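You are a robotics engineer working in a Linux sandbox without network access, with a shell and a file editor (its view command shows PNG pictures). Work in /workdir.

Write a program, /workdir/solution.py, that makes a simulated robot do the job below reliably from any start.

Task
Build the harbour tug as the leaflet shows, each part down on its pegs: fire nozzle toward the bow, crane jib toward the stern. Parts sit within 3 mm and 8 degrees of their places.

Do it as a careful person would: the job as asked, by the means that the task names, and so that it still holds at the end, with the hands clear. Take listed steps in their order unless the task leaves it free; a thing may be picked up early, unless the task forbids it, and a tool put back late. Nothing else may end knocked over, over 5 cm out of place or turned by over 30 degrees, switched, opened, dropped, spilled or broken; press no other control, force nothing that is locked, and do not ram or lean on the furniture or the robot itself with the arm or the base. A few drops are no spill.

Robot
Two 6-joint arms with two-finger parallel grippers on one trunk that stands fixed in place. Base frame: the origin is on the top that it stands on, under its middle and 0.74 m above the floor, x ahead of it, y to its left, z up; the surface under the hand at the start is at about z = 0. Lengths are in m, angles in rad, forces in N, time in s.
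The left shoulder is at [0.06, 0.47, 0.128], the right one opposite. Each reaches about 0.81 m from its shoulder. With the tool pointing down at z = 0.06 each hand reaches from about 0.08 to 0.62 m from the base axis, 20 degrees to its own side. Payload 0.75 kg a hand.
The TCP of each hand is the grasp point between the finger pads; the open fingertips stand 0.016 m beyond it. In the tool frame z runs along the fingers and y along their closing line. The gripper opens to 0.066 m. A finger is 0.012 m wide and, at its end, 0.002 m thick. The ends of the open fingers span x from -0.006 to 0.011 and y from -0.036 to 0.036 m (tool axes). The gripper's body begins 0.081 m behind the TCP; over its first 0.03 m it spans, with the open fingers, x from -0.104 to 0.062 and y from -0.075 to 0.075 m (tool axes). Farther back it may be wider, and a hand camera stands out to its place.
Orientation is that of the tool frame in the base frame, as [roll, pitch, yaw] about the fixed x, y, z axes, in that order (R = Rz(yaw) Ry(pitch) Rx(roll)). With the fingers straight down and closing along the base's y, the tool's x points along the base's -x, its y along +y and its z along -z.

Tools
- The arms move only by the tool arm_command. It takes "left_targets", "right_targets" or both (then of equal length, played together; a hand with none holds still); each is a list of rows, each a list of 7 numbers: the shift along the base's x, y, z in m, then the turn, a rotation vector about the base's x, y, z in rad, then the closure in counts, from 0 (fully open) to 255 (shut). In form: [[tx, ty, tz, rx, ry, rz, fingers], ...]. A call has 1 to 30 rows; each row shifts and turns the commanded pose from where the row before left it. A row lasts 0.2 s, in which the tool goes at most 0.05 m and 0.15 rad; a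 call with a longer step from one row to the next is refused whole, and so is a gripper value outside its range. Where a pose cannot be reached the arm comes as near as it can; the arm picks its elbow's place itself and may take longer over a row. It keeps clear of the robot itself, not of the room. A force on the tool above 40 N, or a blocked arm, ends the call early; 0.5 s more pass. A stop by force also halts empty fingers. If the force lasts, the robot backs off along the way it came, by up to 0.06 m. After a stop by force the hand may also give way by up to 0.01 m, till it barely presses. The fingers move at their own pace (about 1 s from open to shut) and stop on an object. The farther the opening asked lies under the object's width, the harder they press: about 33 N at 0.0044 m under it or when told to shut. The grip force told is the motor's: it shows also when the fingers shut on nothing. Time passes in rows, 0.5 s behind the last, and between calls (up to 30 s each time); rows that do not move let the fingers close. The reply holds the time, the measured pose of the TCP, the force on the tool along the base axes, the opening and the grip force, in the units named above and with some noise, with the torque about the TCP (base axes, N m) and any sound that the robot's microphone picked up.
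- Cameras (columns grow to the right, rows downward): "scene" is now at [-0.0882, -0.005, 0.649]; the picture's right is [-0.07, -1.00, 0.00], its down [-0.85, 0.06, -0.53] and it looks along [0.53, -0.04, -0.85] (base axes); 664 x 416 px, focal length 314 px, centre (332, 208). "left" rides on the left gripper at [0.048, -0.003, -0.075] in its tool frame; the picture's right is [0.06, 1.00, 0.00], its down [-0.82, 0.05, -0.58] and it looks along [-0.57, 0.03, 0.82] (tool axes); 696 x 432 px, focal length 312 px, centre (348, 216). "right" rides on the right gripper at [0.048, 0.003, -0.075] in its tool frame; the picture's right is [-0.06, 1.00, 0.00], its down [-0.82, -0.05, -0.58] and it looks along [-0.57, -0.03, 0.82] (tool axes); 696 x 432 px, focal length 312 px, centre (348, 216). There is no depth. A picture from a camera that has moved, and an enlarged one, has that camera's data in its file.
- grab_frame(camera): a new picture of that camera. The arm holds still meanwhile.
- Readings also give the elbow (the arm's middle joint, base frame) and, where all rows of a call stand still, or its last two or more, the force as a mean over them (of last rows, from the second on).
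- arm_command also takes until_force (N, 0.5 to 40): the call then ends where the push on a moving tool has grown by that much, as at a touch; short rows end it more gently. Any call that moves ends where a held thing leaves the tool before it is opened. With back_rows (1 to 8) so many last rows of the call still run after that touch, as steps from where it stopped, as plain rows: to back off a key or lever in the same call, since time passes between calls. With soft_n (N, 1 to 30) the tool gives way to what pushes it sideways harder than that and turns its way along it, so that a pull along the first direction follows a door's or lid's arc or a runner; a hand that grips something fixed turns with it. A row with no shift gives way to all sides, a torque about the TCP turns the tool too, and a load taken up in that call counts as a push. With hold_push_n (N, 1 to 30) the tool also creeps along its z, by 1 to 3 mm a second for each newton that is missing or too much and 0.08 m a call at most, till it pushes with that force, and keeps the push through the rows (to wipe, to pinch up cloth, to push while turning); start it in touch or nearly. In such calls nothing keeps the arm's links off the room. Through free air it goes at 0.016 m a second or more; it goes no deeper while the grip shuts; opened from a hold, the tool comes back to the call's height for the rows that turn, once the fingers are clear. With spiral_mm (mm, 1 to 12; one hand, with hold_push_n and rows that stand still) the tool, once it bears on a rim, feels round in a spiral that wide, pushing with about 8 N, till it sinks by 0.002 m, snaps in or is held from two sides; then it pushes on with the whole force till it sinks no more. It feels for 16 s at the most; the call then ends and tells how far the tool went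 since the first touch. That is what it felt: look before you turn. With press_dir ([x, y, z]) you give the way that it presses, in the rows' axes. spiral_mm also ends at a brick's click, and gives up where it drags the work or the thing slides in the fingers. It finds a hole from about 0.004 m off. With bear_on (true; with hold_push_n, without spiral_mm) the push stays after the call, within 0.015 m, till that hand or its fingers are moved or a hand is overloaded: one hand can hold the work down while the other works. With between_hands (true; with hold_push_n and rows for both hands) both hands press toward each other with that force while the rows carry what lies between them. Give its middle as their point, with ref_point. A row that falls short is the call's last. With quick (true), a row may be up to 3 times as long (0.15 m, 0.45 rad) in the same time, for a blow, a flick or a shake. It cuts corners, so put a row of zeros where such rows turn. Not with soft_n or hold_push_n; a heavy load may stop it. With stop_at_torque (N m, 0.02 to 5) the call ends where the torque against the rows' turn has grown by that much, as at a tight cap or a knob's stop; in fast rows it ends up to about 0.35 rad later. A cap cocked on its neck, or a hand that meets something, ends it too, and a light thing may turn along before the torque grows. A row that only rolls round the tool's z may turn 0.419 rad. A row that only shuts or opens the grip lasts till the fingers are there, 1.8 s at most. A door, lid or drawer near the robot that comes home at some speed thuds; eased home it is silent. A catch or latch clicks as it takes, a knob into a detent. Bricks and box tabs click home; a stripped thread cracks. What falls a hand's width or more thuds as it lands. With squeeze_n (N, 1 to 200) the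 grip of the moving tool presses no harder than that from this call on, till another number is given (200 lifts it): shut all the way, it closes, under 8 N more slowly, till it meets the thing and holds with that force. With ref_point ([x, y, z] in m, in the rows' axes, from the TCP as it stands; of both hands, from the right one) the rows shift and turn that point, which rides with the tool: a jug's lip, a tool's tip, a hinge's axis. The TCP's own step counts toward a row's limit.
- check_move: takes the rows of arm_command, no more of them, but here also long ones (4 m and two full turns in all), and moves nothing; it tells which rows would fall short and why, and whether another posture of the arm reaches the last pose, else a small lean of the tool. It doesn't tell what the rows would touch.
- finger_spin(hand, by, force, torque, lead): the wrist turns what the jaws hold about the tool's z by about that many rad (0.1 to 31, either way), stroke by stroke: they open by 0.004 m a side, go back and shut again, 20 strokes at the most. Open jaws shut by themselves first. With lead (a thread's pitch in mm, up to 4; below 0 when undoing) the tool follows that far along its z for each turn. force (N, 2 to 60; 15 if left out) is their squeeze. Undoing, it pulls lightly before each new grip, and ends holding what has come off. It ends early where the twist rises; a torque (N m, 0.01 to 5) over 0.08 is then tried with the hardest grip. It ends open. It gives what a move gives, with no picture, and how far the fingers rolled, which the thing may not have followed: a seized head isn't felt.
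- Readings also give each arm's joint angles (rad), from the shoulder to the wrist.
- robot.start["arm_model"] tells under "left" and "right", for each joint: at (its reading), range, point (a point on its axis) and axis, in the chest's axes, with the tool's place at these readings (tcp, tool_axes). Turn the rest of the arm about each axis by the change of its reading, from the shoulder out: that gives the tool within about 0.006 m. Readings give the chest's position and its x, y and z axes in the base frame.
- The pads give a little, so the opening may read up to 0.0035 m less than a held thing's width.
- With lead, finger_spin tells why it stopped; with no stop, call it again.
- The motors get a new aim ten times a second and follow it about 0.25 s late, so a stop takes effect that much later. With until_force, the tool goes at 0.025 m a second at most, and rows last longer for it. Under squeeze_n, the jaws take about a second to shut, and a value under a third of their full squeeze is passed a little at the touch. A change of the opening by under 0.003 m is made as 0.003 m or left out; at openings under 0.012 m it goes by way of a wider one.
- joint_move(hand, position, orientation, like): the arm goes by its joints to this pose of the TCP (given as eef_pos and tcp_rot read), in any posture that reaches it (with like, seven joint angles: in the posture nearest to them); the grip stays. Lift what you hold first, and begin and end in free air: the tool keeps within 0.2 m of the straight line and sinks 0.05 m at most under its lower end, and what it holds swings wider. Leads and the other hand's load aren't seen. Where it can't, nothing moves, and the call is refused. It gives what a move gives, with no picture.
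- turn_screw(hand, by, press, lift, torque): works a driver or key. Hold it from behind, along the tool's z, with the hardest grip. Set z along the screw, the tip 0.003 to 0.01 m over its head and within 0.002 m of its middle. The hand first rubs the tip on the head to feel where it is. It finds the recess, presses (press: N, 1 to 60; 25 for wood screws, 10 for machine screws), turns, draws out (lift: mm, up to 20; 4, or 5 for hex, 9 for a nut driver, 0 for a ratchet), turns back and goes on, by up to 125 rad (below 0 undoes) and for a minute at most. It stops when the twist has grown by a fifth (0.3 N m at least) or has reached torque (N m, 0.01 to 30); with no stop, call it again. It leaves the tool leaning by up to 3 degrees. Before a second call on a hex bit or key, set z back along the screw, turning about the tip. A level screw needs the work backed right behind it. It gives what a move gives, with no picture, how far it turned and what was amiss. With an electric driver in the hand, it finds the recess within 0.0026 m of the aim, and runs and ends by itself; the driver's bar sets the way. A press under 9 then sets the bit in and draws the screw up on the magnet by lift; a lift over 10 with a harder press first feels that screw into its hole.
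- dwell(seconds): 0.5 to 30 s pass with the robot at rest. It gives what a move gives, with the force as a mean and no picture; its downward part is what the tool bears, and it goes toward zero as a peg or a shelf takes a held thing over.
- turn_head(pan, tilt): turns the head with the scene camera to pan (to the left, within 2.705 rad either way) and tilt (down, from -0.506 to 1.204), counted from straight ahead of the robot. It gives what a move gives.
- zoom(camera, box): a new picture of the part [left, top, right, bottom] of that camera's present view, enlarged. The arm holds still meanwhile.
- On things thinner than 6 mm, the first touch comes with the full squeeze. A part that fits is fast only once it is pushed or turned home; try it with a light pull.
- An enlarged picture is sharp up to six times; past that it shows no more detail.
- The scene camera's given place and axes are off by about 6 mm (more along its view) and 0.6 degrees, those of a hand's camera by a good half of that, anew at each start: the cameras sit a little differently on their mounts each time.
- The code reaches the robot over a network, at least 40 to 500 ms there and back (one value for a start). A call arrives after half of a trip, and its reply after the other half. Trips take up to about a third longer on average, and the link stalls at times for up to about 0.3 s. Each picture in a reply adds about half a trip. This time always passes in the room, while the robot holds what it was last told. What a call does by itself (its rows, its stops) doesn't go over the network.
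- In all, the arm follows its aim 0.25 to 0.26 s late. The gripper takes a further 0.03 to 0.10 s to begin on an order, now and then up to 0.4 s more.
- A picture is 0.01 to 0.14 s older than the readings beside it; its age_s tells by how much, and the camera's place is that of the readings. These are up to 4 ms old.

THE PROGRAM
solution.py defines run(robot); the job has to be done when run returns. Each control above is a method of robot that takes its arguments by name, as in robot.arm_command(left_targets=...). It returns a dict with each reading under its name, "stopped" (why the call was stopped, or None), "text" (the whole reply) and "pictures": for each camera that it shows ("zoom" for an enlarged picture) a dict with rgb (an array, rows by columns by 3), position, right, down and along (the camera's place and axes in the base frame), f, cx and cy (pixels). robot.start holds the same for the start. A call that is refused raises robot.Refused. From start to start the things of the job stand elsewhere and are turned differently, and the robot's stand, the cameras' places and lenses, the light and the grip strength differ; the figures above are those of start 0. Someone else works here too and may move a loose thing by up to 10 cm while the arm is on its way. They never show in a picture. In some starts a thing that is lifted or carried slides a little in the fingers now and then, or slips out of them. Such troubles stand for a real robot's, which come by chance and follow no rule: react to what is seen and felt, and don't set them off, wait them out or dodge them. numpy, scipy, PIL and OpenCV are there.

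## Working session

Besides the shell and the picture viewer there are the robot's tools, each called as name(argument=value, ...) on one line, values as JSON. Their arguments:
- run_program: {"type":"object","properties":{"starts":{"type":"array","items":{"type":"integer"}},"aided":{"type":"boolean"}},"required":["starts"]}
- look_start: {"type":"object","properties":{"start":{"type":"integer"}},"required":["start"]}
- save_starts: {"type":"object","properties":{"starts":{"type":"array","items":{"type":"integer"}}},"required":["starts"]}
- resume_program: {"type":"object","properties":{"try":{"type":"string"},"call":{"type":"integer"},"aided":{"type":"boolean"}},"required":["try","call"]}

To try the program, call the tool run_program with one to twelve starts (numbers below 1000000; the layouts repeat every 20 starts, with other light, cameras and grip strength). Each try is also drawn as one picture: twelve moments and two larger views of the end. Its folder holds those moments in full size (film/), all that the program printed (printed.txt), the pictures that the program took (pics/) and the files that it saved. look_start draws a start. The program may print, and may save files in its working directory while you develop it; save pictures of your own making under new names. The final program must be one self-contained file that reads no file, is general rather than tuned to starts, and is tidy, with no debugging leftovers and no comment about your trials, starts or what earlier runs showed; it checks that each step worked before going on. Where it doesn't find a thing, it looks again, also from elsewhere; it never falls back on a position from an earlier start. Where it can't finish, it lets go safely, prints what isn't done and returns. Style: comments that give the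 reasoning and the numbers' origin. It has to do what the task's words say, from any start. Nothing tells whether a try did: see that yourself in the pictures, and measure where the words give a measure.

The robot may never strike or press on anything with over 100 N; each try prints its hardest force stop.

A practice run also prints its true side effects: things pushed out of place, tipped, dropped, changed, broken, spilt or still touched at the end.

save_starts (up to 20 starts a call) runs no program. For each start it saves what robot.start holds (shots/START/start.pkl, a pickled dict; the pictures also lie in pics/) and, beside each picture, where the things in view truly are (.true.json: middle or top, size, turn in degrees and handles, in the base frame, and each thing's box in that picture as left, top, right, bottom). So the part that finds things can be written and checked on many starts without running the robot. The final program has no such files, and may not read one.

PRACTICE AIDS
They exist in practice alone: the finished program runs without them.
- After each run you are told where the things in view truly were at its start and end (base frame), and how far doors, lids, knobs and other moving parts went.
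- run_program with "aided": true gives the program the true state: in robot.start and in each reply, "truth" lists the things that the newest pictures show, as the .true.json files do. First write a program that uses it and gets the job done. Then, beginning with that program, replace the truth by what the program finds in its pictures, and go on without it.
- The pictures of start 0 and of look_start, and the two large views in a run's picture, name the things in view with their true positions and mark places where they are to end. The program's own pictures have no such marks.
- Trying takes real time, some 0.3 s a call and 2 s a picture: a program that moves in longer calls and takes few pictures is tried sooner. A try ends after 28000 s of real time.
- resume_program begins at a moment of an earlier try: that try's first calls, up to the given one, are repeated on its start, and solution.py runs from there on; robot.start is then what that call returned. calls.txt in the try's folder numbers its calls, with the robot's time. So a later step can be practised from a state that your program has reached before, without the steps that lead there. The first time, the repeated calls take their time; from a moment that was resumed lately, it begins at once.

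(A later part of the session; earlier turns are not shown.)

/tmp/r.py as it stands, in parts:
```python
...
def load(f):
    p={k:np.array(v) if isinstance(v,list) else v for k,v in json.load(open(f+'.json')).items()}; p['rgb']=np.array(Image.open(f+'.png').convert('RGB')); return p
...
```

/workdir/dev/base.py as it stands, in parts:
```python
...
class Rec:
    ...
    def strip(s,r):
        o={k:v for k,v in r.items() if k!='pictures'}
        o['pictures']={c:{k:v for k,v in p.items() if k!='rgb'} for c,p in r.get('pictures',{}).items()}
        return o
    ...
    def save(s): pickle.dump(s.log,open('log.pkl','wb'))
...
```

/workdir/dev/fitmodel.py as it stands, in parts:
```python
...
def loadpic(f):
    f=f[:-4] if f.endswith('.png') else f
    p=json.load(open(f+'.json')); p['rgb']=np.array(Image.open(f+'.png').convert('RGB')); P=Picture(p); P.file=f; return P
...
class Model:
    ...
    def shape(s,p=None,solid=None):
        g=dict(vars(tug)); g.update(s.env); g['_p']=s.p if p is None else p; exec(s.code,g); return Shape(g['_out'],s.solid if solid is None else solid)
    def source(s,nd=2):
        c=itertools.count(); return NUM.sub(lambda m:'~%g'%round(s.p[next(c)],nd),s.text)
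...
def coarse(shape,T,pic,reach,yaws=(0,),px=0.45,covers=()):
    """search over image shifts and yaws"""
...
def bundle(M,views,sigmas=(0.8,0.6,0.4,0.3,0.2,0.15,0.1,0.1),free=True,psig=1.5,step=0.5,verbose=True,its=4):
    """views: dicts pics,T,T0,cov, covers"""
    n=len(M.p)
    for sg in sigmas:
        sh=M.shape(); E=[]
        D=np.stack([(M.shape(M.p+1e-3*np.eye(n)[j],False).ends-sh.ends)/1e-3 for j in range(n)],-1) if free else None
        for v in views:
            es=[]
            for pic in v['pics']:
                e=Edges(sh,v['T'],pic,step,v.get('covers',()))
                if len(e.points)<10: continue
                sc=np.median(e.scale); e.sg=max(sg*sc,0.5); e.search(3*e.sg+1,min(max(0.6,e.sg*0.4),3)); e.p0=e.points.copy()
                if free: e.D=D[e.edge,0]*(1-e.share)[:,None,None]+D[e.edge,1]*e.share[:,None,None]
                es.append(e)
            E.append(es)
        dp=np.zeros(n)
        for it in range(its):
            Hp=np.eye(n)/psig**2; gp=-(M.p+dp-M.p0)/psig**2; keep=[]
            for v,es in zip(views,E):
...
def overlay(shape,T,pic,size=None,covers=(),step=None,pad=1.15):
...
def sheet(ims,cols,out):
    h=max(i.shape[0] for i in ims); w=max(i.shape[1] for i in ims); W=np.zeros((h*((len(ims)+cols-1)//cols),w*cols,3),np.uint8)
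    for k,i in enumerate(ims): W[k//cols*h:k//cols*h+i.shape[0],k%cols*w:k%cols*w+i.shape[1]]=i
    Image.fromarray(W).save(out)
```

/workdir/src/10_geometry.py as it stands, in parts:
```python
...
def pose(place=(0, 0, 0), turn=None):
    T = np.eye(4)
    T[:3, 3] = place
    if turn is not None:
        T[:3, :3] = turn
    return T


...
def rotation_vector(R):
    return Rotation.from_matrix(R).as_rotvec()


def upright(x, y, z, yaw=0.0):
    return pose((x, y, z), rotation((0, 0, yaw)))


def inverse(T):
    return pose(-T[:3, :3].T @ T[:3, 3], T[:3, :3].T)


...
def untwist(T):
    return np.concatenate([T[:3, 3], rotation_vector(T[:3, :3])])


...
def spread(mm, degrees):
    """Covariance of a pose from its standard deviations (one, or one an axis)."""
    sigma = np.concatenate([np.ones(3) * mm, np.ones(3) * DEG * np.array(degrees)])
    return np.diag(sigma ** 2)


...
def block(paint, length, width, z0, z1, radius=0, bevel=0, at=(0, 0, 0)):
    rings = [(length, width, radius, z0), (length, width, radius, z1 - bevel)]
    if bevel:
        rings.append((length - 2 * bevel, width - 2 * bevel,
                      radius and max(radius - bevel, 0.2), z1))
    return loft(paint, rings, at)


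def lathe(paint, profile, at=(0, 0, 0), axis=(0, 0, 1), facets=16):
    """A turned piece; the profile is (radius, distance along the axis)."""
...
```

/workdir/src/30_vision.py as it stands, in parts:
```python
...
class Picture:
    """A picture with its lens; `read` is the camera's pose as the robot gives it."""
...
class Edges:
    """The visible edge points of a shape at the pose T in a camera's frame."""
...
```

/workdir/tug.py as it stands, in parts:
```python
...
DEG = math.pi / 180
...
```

run_program(starts=[6])

```text
start 6: the program ran to its end; ended at 263 s after 411 calls; force stops 0; side effects: none; picture: runs/006_start6/film.png
truly, at the start (base frame, m): tug hull middle [0.249, -0.117, 0.037], turned -92.0 degrees; deckhouse middle [0.398, 0.092, 0.017], turned -76.0 degrees; towing winch middle [0.313, -0.441, 0.015], turned -110.0 degrees; towing post middle [0.174, 0.135, 0.014], turned -52.0 degrees; deck hatch middle [0.431, -0.543, 0.006], turned -158.0 degrees; anchor windlass middle [0.146, 0.045, 0.012], turned -18.0 degrees; capstan middle [0.289, -0.543, 0.011], turned -8.0 degrees; bollard middle [0.073, 0.05, 0.01], turned 176.0 degrees; bollard middle [0.115, -0.207, 0.01], turned 11.0 degrees; life raft middle [0.422, -0.135, 0.011], turned -177.0 degrees; life raft middle [0.242, 0.197, 0.011], turned 48.0 degrees; lifeboat middle [0.247, -0.506, 0.012], turned 76.0 degrees; crane post middle [0.107, -0.105, 0.022], turned 29.0 degrees; crane jib middle [0.332, 0.205, 0.012], turned -137.0 degrees; smoke stack middle [0.081, 0.345, 0.02], turned 48.0 degrees; smoke stack middle [0.436, -0.395, 0.02], turned 126.0 degrees
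truly, at the end (base frame, m): tug hull middle [0.249, -0.117, 0.037], turned -92.0 degrees; deckhouse middle [0.398, 0.092, 0.017], turned -76.0 degrees; towing winch middle [0.313, -0.441, 0.015], turned -110.0 degrees; towing post middle [0.174, 0.135, 0.014], turned -52.0 degrees; deck hatch middle [0.431, -0.543, 0.006], turned -158.0 degrees; anchor windlass middle [0.146, 0.045, 0.012], turned -18.0 degrees; capstan middle [0.289, -0.543, 0.011], turned -8.0 degrees; bollard middle [0.073, 0.05, 0.01], turned 176.0 degrees; bollard middle [0.115, -0.207, 0.01], turned 11.0 degrees; life raft middle [0.422, -0.135, 0.011], turned -177.0 degrees; life raft middle [0.242, 0.197, 0.011], turned 48.0 degrees; lifeboat middle [0.247, -0.506, 0.012], turned 76.0 degrees; crane post middle [0.107, -0.105, 0.022], turned 29.0 degrees; crane jib middle [0.332, 0.205, 0.012], turned -137.0 degrees; smoke stack middle [0.081, 0.345, 0.02], turned 48.0 degrees; smoke stack middle [0.436, -0.395, 0.02], turned 126.0 degrees
```

```bash
cd /workdir; cat >> dev/fitmodel.py <<'EOF'
def load_log(run):
    """log entries, with 'file' for those that have a picture"""
    run=glob.glob(f'/workdir/runs/{run}*')[0]
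    L=pickle.load(open(run+'/log.pkl','rb'))
    files=sorted([f for f in glob.glob(run+'/pics/*.png') if not f.split('/')[-1].startswith('000')],key=lambda f:int(f.split('/')[-1].split('_')[0]))
    E=[e for e in L[1:] if e['res'] and e['res']['pictures']]
    assert len(E)==len(files),(len(E),len(files))
    for e,f in zip(E,files): e['file']=f
    return L
def tool_of(res,h): return pose(1000*np.array(res[h+'_eef_pos']),Rotation.from_euler('xyz',res[h+'_tcp_rot']).as_matrix())
EOF
cd dev; python3 - <<'EOF'
from fitmodel import *
L=load_log('006')
F=[e for e in L if e['name']=='zoom' and e['tag'] and e['tag'][0]=='finger']
print([e['tag'] for e in F])
def g(f): return (255*(np.array(Image.open(f).convert('RGB'))/255.)**0.6).astype(np.uint8)
O=[e for e in L if e['name']=='grab_frame' and e['tag'] and e['tag'][0]=='own' and e['kw']['camera']=='right']
sheet([g(F[i]['file']) for i in (0,1,2,3,6,7)]+[g(O[i]['file']) for i in (0,4,6)],3,'/tmp/a.png')
for e in L:
    if e['name']=='arm_command' and e['tag'] and e['tag'][0]=='own': print(e['tag'],e['res']['left_opening'],e['res']['right_opening'],e['res']['right_finger_force'])
EOF
```

```text
[('finger', 0, 0), ('finger', 0, 0.8), ('finger', 0, 1.57), ('finger', 0, 2.4), ('finger', 0, 3.14), ('finger', 0, -0.8), ('finger', 140, 0), ('finger', 140, 0.8), ('finger', 140, 1.57), ('finger', 140, 2.4), ('finger', 140, 3.14), ('finger', 140, -0.8)]
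('own', 0) 0.0659 0.0659 0.0
('own', 40) 0.0562 0.0562 0.0
('own', 80) 0.0449 0.0449 0.0
('own', 120) 0.0351 0.0351 0.1
('own', 160) 0.025 0.025 0.1
('own', 200) 0.014 0.014 0.1
('own', 255) 0.0 0.0 25.4
('own', 0) 0.0659 0.0659 0.1
```

View /tmp/a.png

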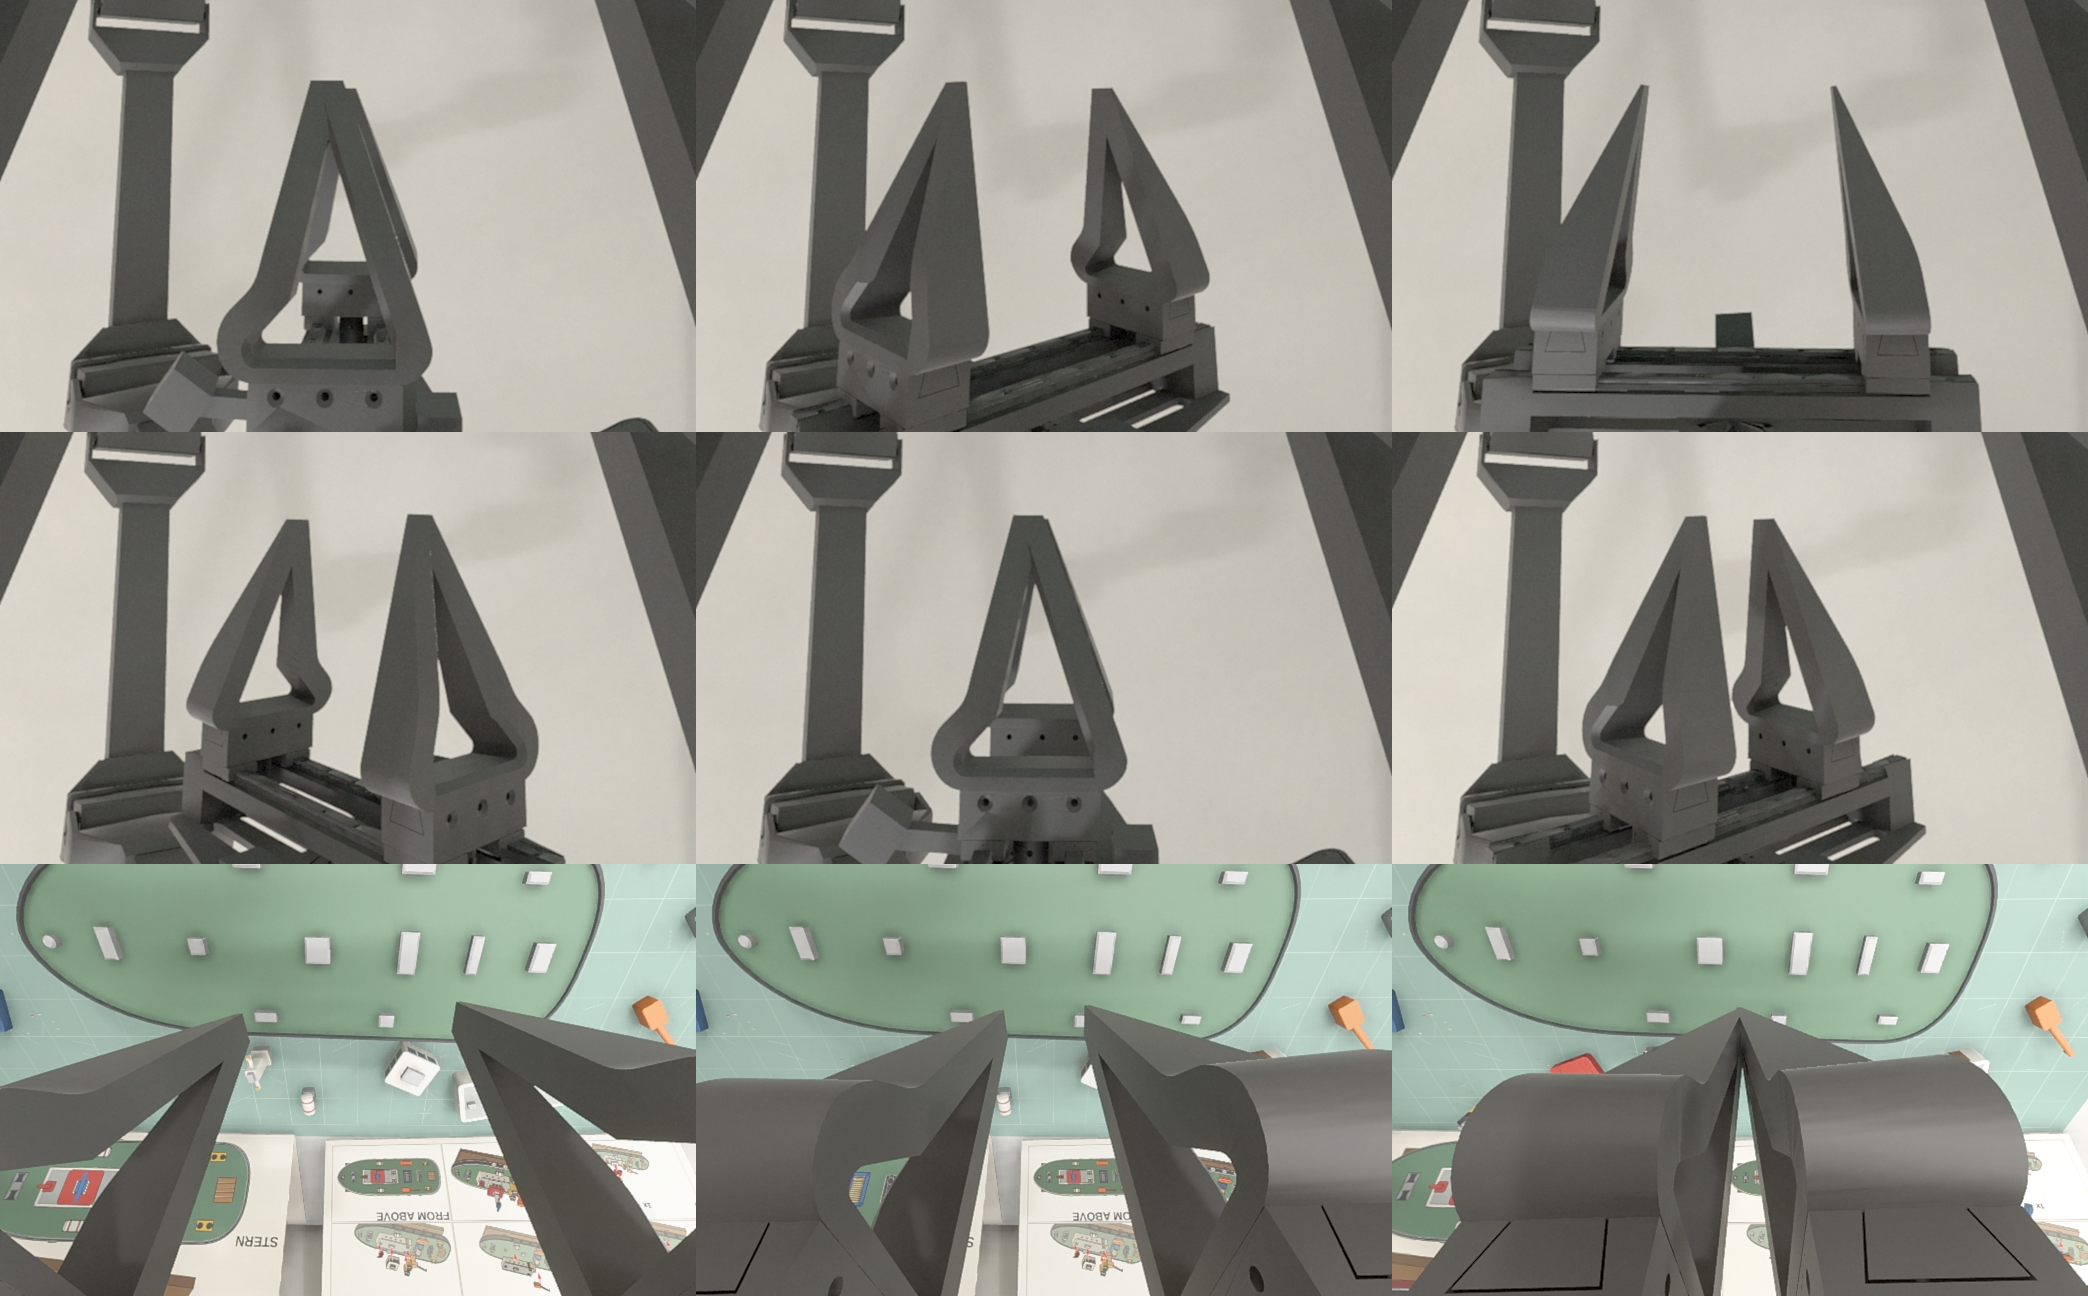

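```bash
cd /workdir/dev; python3 - <<'EOF'
import re
s=open('fitmodel.py').read()
s=s.replace("""        sh=M.shape(); E=[]
        D=np.stack([(M.shape(M.p+1e-3*np.eye(n)[j],False).ends-sh.ends)/1e-3 for j in range(n)],-1) if free else None
""","""        E=[]; cache={}
        def get(env):
            key=tuple(sorted(env.items()))
            if key not in cache:
                M.env.update(env); sh=M.shape()
                cache[key]=sh,(np.stack([(M.shape(M.p+1e-3*np.eye(n)[j],False).ends-sh.ends)/1e-3 for j in range(n)],-1) if free else None)
            return cache[key]
""").replace("""                e=Edges(sh,v['T'],pic,step,v.get('covers',()))
""","""                sh,D=get(getattr(pic,'env',{}))
                e=Edges(sh,v['T'],pic,step,getattr(pic,'covers',v.get('covers',())))
""")
open('fitmodel.py','w').write(s)
EOF
cat > fit2.py <<'EOF'
from fitmodel import *
L=load_log('006')
src="""[('finger',np.array([[[x*1,s*(gap/2+y),z] for x,y in ((b,d),(a,d),(a,c),(b,c))[::s]] for a,b,c,d,z in [(~-14,~19,~3,~18,-30),(2.5-w,2.5+w,~0,~2,16)]])) for s in (1,-1)] @ w=~4"""
M=Model(src,env={'gap':65.9})
views=[];last=None
for e in L[1:]:
    if e['res'] and 'right_eef_pos' in e['res']: last=e['res']
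    if e['name']=='zoom' and e['tag'] and e['tag'][0]=='finger':
        pic=loadpic(e['file']); pic.env={'gap':1000*last['right_opening']}; M.env.update(pic.env)
        T=inverse(pic.read)@tool_of(last,'right')
        s,T,_=coarse(M.shape(),T,pic,25,np.array([-4,0,4])*DEG,px=0.7)
        views.append(dict(pics=[pic],T=T,T0=T,cov=spread(6,3)))
no=len(views)
for h in ('left','right'):
    pics=[]
    for e in L[1:]:
        if e['res'] and 'right_eef_pos' in e['res']: last=e['res']
        if e['name']=='zoom' and e['tag'] and e['tag'][0]=='own' and e['kw']['camera']==h and e['tag'][1]<170:
            pic=loadpic(e['file']); pic.env={'gap':1000*last[h+'_opening']}; pics.append(pic); T0=inverse(pic.read)@tool_of(last,h)
    M.env.update(pics[0].env); s,T,_=coarse(M.shape(),T0,pics[0],8)
    views.append(dict(pics=pics,T=T,T0=T0,cov=spread(3,0.35)))
bundle(M,views,sigmas=(2,1.5,1,0.8,0.6,0.4,0.3,0.2,0.15,0.1),psig=3)
print(M.source())
for v in views[no:]: print(untwist(inverse(v['T0'])@v['T']).round(3), inverse(v['T0']).round(3))
ims=[]
for v,k in [(views[0],0),(views[1],0),(views[2],0),(views[-1],0),(views[-1],4),(views[-2],2)]:
    M.env.update(v['pics'][k].env); ims.append(overlay(M.shape(),v['T'],v['pics'][k],step=0.7))
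sheet(ims,3,'/tmp/a.png')
open('finger.txt','w').write(M.source())
EOF
python3 fit2.py
```

```text
q 0.80 0.28 0.56 0.49 0.77 0.33 0.82 0.30 0.56 0.45 0.81 0.34 0.39 0.40 rms 0.077
[('finger',np.array([[[x*1,s*(gap/2+y),z] for x,y in ((b,d),(a,d),(a,c),(b,c))[::s]] for a,b,c,d,z in [(~-16.78,~17.79,~3.34,~18.22,-30),(2.5-w,2.5+w,~-0.93,~-2.92,16)]])) for s in (1,-1)] @ w=~5.96
[-1.0360e+00 -4.6580e+00  1.1994e+01  9.0000e-03  7.0000e-03 -0.0000e+00] [[ 5.8000e-02 -8.1600e-01 -5.7500e-01  4.8661e+01]
 [ 9.9800e-01  4.8000e-02  3.2000e-02 -2.7370e+00]
 [ 1.0000e-03 -5.7600e-01  8.1800e-01 -7.4274e+01]
 [ 0.0000e+00  0.0000e+00  0.0000e+00  1.0000e+00]]
[-8.5000e-02  8.5300e-01  1.0372e+01 -1.0000e-03  6.0000e-03  6.0000e-03] [[-6.2000e-02 -8.1500e-01 -5.7600e-01  4.7377e+01]
 [ 9.9800e-01 -5.0000e-02 -3.7000e-02  3.1670e+00]
 [ 1.0000e-03 -5.7700e-01  8.1700e-01 -7.4335e+01]
 [ 0.0000e+00  0.0000e+00  0.0000e+00  1.0000e+00]]
```

View /tmp/a.png

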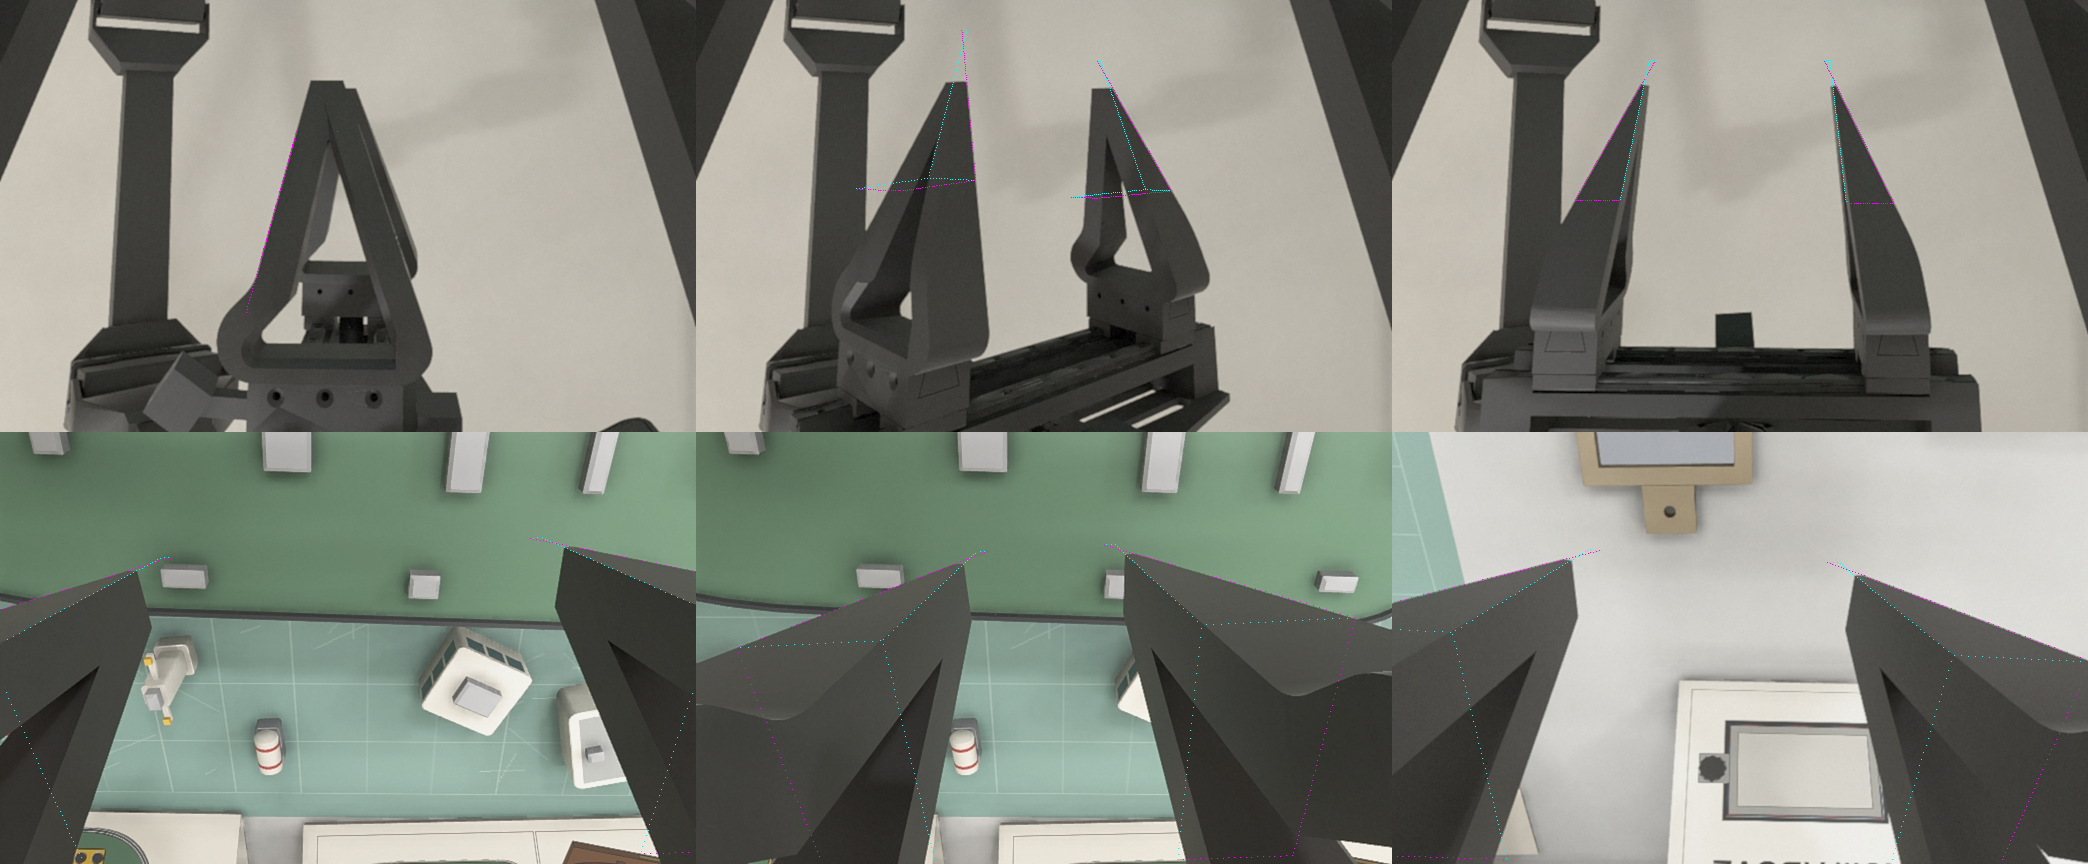

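```bash
cd /workdir/dev; python3 - <<'EOF'
s=open('fit2.py').read()
s=s.replace("[(~-14,~19,~3,~18,-30),(2.5-w,2.5+w,~0,~2,16)]","[(~-15,~20,~4,~19,-30),(2.5-w,2.5+w,c0,c0+th,16)]").replace("@ w=~4","@ w=~4.5;c0=~0;th=~1")
s=s.replace("views=[];last=None","""_sh=M.shape
def shape(p=None,solid=None):
    sh=_sh(p,solid); cut=sh.ends[:,:,2].max(1)<-29; sh.sharp&=~cut; sh.convex&=~cut; return sh
M.shape=shape
views=[];last=None""")
s=s.replace("bundle(M,views,sigmas=(2,1.5,1,","bundle(M,views,sigmas=(2,1.5,1),free=False)\nbundle(M,views,sigmas=(1,1,1,").replace("psig=3","psig=1")
s=s.replace(", inverse(v['T0']).round(3)","")
open('fit2.py','w').write(s)
EOF
python3 fit2.py;  python3 -c "
from PIL import Image
Image.open('/tmp/a.png').resize((1566,648),Image.LANCZOS).save('/tmp/a.png')"
```

```text
q 0.82 0.68 0.84 0.75 0.85 0.74 0.80 0.70 0.83 0.73 0.86 0.77 0.83 0.83 rms 0.410
q 0.79 0.51 0.83 0.58 0.80 0.55 0.62 0.40 0.83 0.55 0.85 0.73 0.78 0.80 rms 0.071
[('finger',np.array([[[x*1,s*(gap/2+y),z] for x,y in ((b,d),(a,d),(a,c),(b,c))[::s]] for a,b,c,d,z in [(~-19.58,~16.15,~4.57,~22.42,-30),(2.5-w,2.5+w,c0,c0+th,16)]])) for s in (1,-1)] @ w=~4.95;c0=~-0.15;th=~1.61
[ 1.901e+00 -4.413e+00  2.823e+00  8.000e-03 -3.000e-03  0.000e+00]
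[ 2.977e+00  6.850e-01  8.690e-01  1.000e-03 -5.000e-03  5.000e-03]
```

View /tmp/a.png

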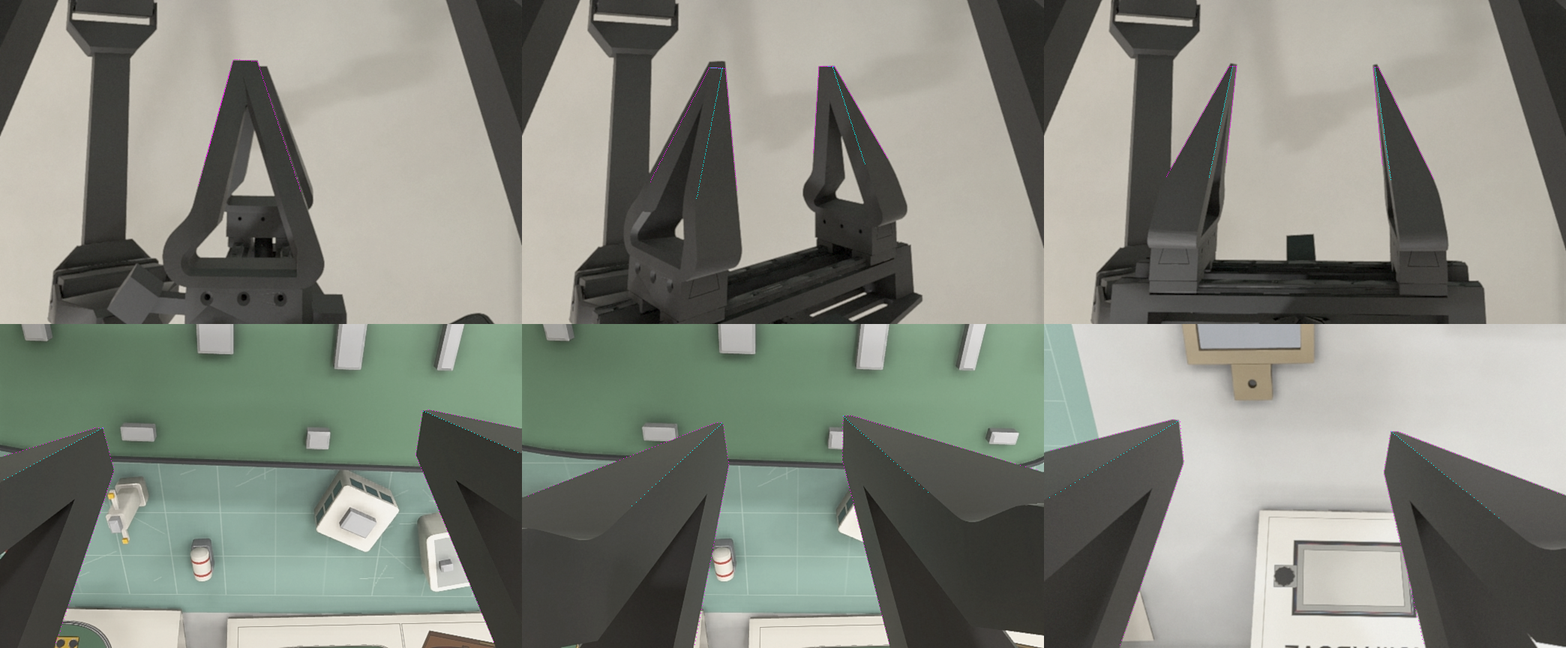

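```bash
cd /workdir/dev; python3 - <<'EOF'
s=open('fit2.py').read()
s=s.replace("[(~-15,~20,~4,~19,-30)","[(~-19.6,~16.2,~4.5,~22,-30)").replace("w=~4.5;c0=~0;th=~1","w=~5;c0=~-0.1;th=~1.6")
s=s.replace("bundle(M,views,sigmas=(2,1.5,1),free=False)","""for st in range(20):
    S=pickle.load(open(f'/workdir/shots/{st}/start.pkl','rb'))
    for h in ('left','right'):
        pic=Picture(S['pictures'][h]); pic.env={'gap':65.9}; M.env.update(pic.env); T0=inverse(pic.read)@tool_of(S,h)
        s,T,_=coarse(M.shape(),T0,pic,9); views.append(dict(pics=[pic],T=T,T0=T0,cov=spread(3,0.35)))
bundle(M,views,sigmas=(2,1.5,1),free=False)""")
s=s.replace("for v in views[no:]: print(untwist(inverse(v['T0'])@v['T']).round(3))","""np.set_printoptions(suppress=True,linewidth=150)
D=np.array([untwist(inverse(v['T'])@v['T0']@inverse(v['T0'])@inverse(inverse(v['T0']))@inverse(v['T0'])@v['T0']) for v in views[no:]])
D=np.array([np.r_[inverse(v['T'])[:3,3]-inverse(v['T0'])[:3,3],rotation_vector(v['T'][:3,:3].T@v['T0'][:3,:3])/DEG] for v in views[no:]])
print(D.mean(0).round(2),D.std(0).round(2),np.abs(D).max(0).round(2)); print([round(v['q'],2) for v in views[no:]])
print(np.array([np.r_[inverse(v['T0'])[:3,3],Rotation.from_matrix(inverse(v['T0'])[:3,:3]).as_euler('xyz',degrees=True),v['pics'][0].f] for v in views[no+2:no+18]]).round(1))""")
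open('fit2.py','w').write(s)
EOF
python3 fit2.py
cat > hull0.txt <<'EOF'
[block('peg',a,b,0,h,0,c,at=(x,y,0)) for a,b,x,y in [(~12,~20,~-158,0),(~7,~26,~-114,0),(~12,~28,~-70,0),(~11,~10,~-60,~48),(~19,~8,~-70,~-48),(~16,~16,~-10,0),(~10,~10,~70,0),(~9,~22,~130,0)]+[(a,b,x,s*y) for a,b,x,y in [(~13,~7,-140,~44),(~16,~8,~30,~48)] for s in (1,-1)]]+[lathe('peg',[(r,0),(r,h-c),(r-c,h)],(168,0,0))] @ h=~7;c=~1.3;r=~4
EOF
cat > fit3.py <<'EOF'
from fitmodel import *
L=load_log('006')
FM=Model(open('finger.txt').read(),env={'gap':65.9}); FS=FM.shape()
M=Model(open('hull0.txt').read().strip()); sh=M.shape()
W=upright(249,-117,66,-92*DEG)
views=[];last=None
for i,e in enumerate(L[1:],1):
    if e['res'] and 'right_eef_pos' in e['res']: last=e['res']
    if e['name']=='grab_frame' and e['tag'] and e['tag'][0] in('hull','step'):
        h=e['kw']['camera']; pics=[loadpic(e['file'])]
        if e['tag'][0]=='hull': pics.append(loadpic(L[i+1]['file']))
        T0=inverse(pics[0].read)@W; cov=[(FS,inverse(pics[0].read)@tool_of(last,h)@pose((2.4,0,1.5)))]
        T=T0
        if len(Edges(sh,T,pics[0],2,cov).points)<150: continue
        s,T,_=coarse(sh,T0,pics[0],20,np.array([-3,-2,-1,0,1,2,3])*DEG,px=1.0,covers=cov)
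        views.append(dict(pics=pics,T=T,T0=T,Tread=T0,cov=spread(8,3),covers=cov,tag=e['tag'],last=last,hand=h,n=e['n']))
        if e['tag'][0]=='step' and len(views)>1 and views[-2]['tag'][0]=='step': pass
bundle(M,views,sigmas=(3,2,1.5,1,0.7),free=False,step=1.0)
V=[v for v in views if v['tag'][0]=='hull']
bundle(M,V,sigmas=(0.7,0.5,0.3,0.2,0.15,0.1),step=0.7)
print(M.source())
bundle(M,views,sigmas=(0.5,0.3,0.2,0.1),free=False,step=1.0)
print([round(v['q'],2) for v in views])
open('hull1.txt','w').write(M.source())
for v in views: v['files']=[p.file for p in v.pop('pics')]; v['tool']=v.pop('covers')[0][1]
pickle.dump(views,open('views3.pkl','wb'))
EOF
time python3 fit3.py
```

```text
q 0.82 0.69 0.86 0.77 0.86 0.76 0.82 0.72 0.87 0.75 0.86 0.80 0.83 0.84 0.81 0.86 0.86 0.84 0.85 0.84 0.83 0.84 0.85 0.85 rms 0.268
q 0.51 0.52 0.82 0.57 0.83 0.55 0.53 0.51 0.83 0.68 0.85 0.73 0.78 0.81 0.75 0.83 0.83 0.82 0.83 0.81 0.81 0.83 0.81 0.84 rms 0.066
[('finger',np.array([[[x*1,s*(gap/2+y),z] for x,y in ((b,d),(a,d),(a,c),(b,c))[::s]] for a,b,c,d,z in [(~-19.19,~16.35,~4.5,~22.51,-30),(2.5-w,2.5+w,c0,c0+th,16)]])) for s in (1,-1)] @ w=~4.97;c0=~-0.13;th=~1.55
[-1.76  0.18 -0.72 -0.03  0.1  -0.04] [3.14 2.09 3.02 0.25 0.24 0.21] [9.   4.8  7.19 0.55 0.56 0.5 ]
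[np.float64(0.78), np.float64(0.81), np.float64(0.75), np.float64(0.83), np.float64(0.83), np.float64(0.82), np.float64(0.83), np.float64(0.81), np.float64(0.81), np.float64(0.83), np.float64(0.81), np.float64(0.84), np.float64(0.82), np.float64(0.83), np.float64(0.79), np.float64(0.83), np.float64(0.84), np.float64(0.84), np.float64(0.77), np.float64(0.84), np.float64(0.84), np.float64(0.84), np.float64(0.81), np.float64(0.84), np.float64(0.81), np.float64(0.83), np.float64(0.81), np.float64(0.84), np.float64(0.83), np.float64(0.82), np.float64(0.83), np.float64(0.83), np.float64(0.8), np.float64(0.83), np.float64(0.82), np.float64(0.82), np.float64(0.81), np.float64(0.84), np.float64(0.84), np.float64(0.82), np.float64(0.82), np.float64(0.83)]
[[ 47.2  -2.7 -74.3 -35.2  -0.1  86.5 311.8]
 [ 48.5   2.7 -74.1 -35.2  -0.   93.3 311.8]
 [ 47.4  -2.2 -74.1 -35.2  -0.1  86.6 311.8]
 [ 48.6   2.2 -73.8 -35.1  -0.   93.4 311.8]
 [ 47.4  -3.3 -74.3 -35.1   0.1  86.6 311.8]
 [ 48.7   2.9 -74.3 -35.1   0.1  93.5 311.8]
 [ 48.6  -2.8 -73.9 -35.2  -0.   86.6 311.8]
 [ 47.5   3.4 -74.1 -35.1  -0.1  93.4 311.8]
 [ 48.6  -2.5 -74.2 -35.   -0.   86.6 311.8]
 [ 47.    2.6 -73.7 -35.   -0.1  93.4 311.8]
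 [ 48.8  -3.5 -74.  -35.    0.   86.5 311.8]
 [ 47.3   3.6 -73.8 -35.    0.1  93.3 311.8]
 [ 48.5  -2.8 -74.4 -35.2  -0.   86.7 311.8]
 [ 47.2   3.1 -73.9 -35.2  -0.   93.5 311.8]
 [ 48.4  -2.3 -74.1 -35.1  -0.   86.5 311.8]
 [ 47.5   2.4 -73.9 -35.   -0.1  93.4 311.8]]
q 0.74 0.75 0.75 0.72 0.71 0.75 0.76 0.73 0.72 0.73 0.73 0.71 0.74 0.59 0.77 0.66 0.68 0.72 0.77 0.76 0.71 0.70 0.69 0.69 rms 0.416
q 0.66 0.68 0.66 0.67 0.68 0.68 0.68 0.65 0.64 0.66 0.69 0.63 0.65 0.56 0.69 0.56 0.61 0.64 0.71 0.67 0.63 0.36 0.62 0.55 rms 0.145
[block('peg',a,b,0,h,0,c,at=(x,y,0)) for a,b,x,y in [(~12.15,~18.13,~-157.98,0),(~7.13,~24.1,~-114.01,0),(~12.14,~26.11,~-70.04,0),(~11.16,~9.13,~-60.05,~47.99),(~19.1,~8.16,~-70.03,~-47.97),(~16.13,~16.14,~-10.05,0),(~10.13,~10.13,~69.95,0),(~9.15,~20.14,~129.97,0)]+[(a,b,x,s*y) for a,b,x,y in [(~13.12,~6.16,-140,~43.97),(~16.12,~7.14,~29.93,~47.99)] for s in (1,-1)]]+[lathe('peg',[(r,0),(r,h-c),(r-c,h)],(168,0,0))] @ h=~6.92;c=~1.33;r=~4.05
q 0.66 0.68 0.66 0.67 0.68 0.68 0.68 0.65 0.64 0.66 0.69 0.63 0.65 0.56 0.69 0.56 0.61 0.64 0.71 0.66 0.65 0.65 0.62 0.63 rms 0.130
[np.float64(0.66), np.float64(0.68), np.float64(0.66), np.float64(0.67), np.float64(0.68), np.float64(0.68), np.float64(0.68), np.float64(0.65), np.float64(0.64), np.float64(0.66), np.float64(0.69), np.float64(0.63), np.float64(0.65), np.float64(0.56), np.float64(0.69), np.float64(0.56), np.float64(0.61), np.float64(0.64), np.float64(0.71), np.float64(0.66), np.float64(0.65), np.float64(0.65), np.float64(0.62), np.float64(0.63), np.float64(0.65), np.float64(0.65), np.float64(0.66), np.float64(0.66), np.float64(0.65), np.float64(0.64), np.float64(0.65), np.float64(0.63), np.float64(0.65), np.float64(0.65), np.float64(0.65), np.float64(0.65), np.float64(0.64), np.float64(0.64), np.float64(0.64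), np.float64(0.64), np.float64(0.66), np.float64(0.68), np.float64(0.69), np.float64(0.68), np.float64(0.7), np.float64(0.69), np.float64(0.7), np.float64(0.67), np.float64(0.66), np.float64(0.64), np.float64(0.65), np.float64(0.64), np.float64(0.63), np.float64(0.63), np.float64(0.63), np.float64(0.63), np.float64(0.62), np.float64(0.64), np.float64(0.65), np.float64(0.65), np.float64(0.67), np.float64(0.66), np.float64(0.67), np.float64(0.68), np.float64(0.68), np.float64(0.67), np.float64(0.68), np.float64(0.69), np.float64(0.69), np.float64(0.7), np.float64(0.68), np.float64(0.68), np.float64(0.67), np.float64(0.65), np.float64(0.65), np.float64(0.65), np.float64(0.64), np.float64(0.64), np.float64(0.63), np.float64(0.63), np.float64(0.64), np.float64(0.63), np.float64(0.63), np.float64(0.63), np.float64(0.64), np.float64(0.66), np.float64(0.64), np.float64(0.65), np.float64(0.64), np.float64(0.64), np.float64(0.63), np.float64(0.63), np.float64(0.63), np.float64(0.63), np.float64(0.66), np.float64(0.66), np.float64(0.64), np.float64(0.64), np.float64(0.65), np.float64(0.64), np.float64(0.63), np.float64(0.37), np.float64(0.62), np.float64(0.54), np.float64(0.56), np.float64(0.58), np.float64(0.56), np.float64(0.53), np.float64(0.51), np.float64(0.54), np.float64(0.64), np.float64(0.62), np.float64(0.66), np.float64(0.56), np.float64(0.6)]Traceback (most recent call last):
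  File "/workdir/dev/fit2.py", line 41, in <module>
    M.env.update(v['pics'][k].env); ims.append(overlay(M.shape(),v['T'],v['pics'][k],step=0.7))
                 ~~~~~~~~~^^^
IndexError: list index out of range

real	0m22.322s
user	0m19.898s
sys	0m3.566s
```

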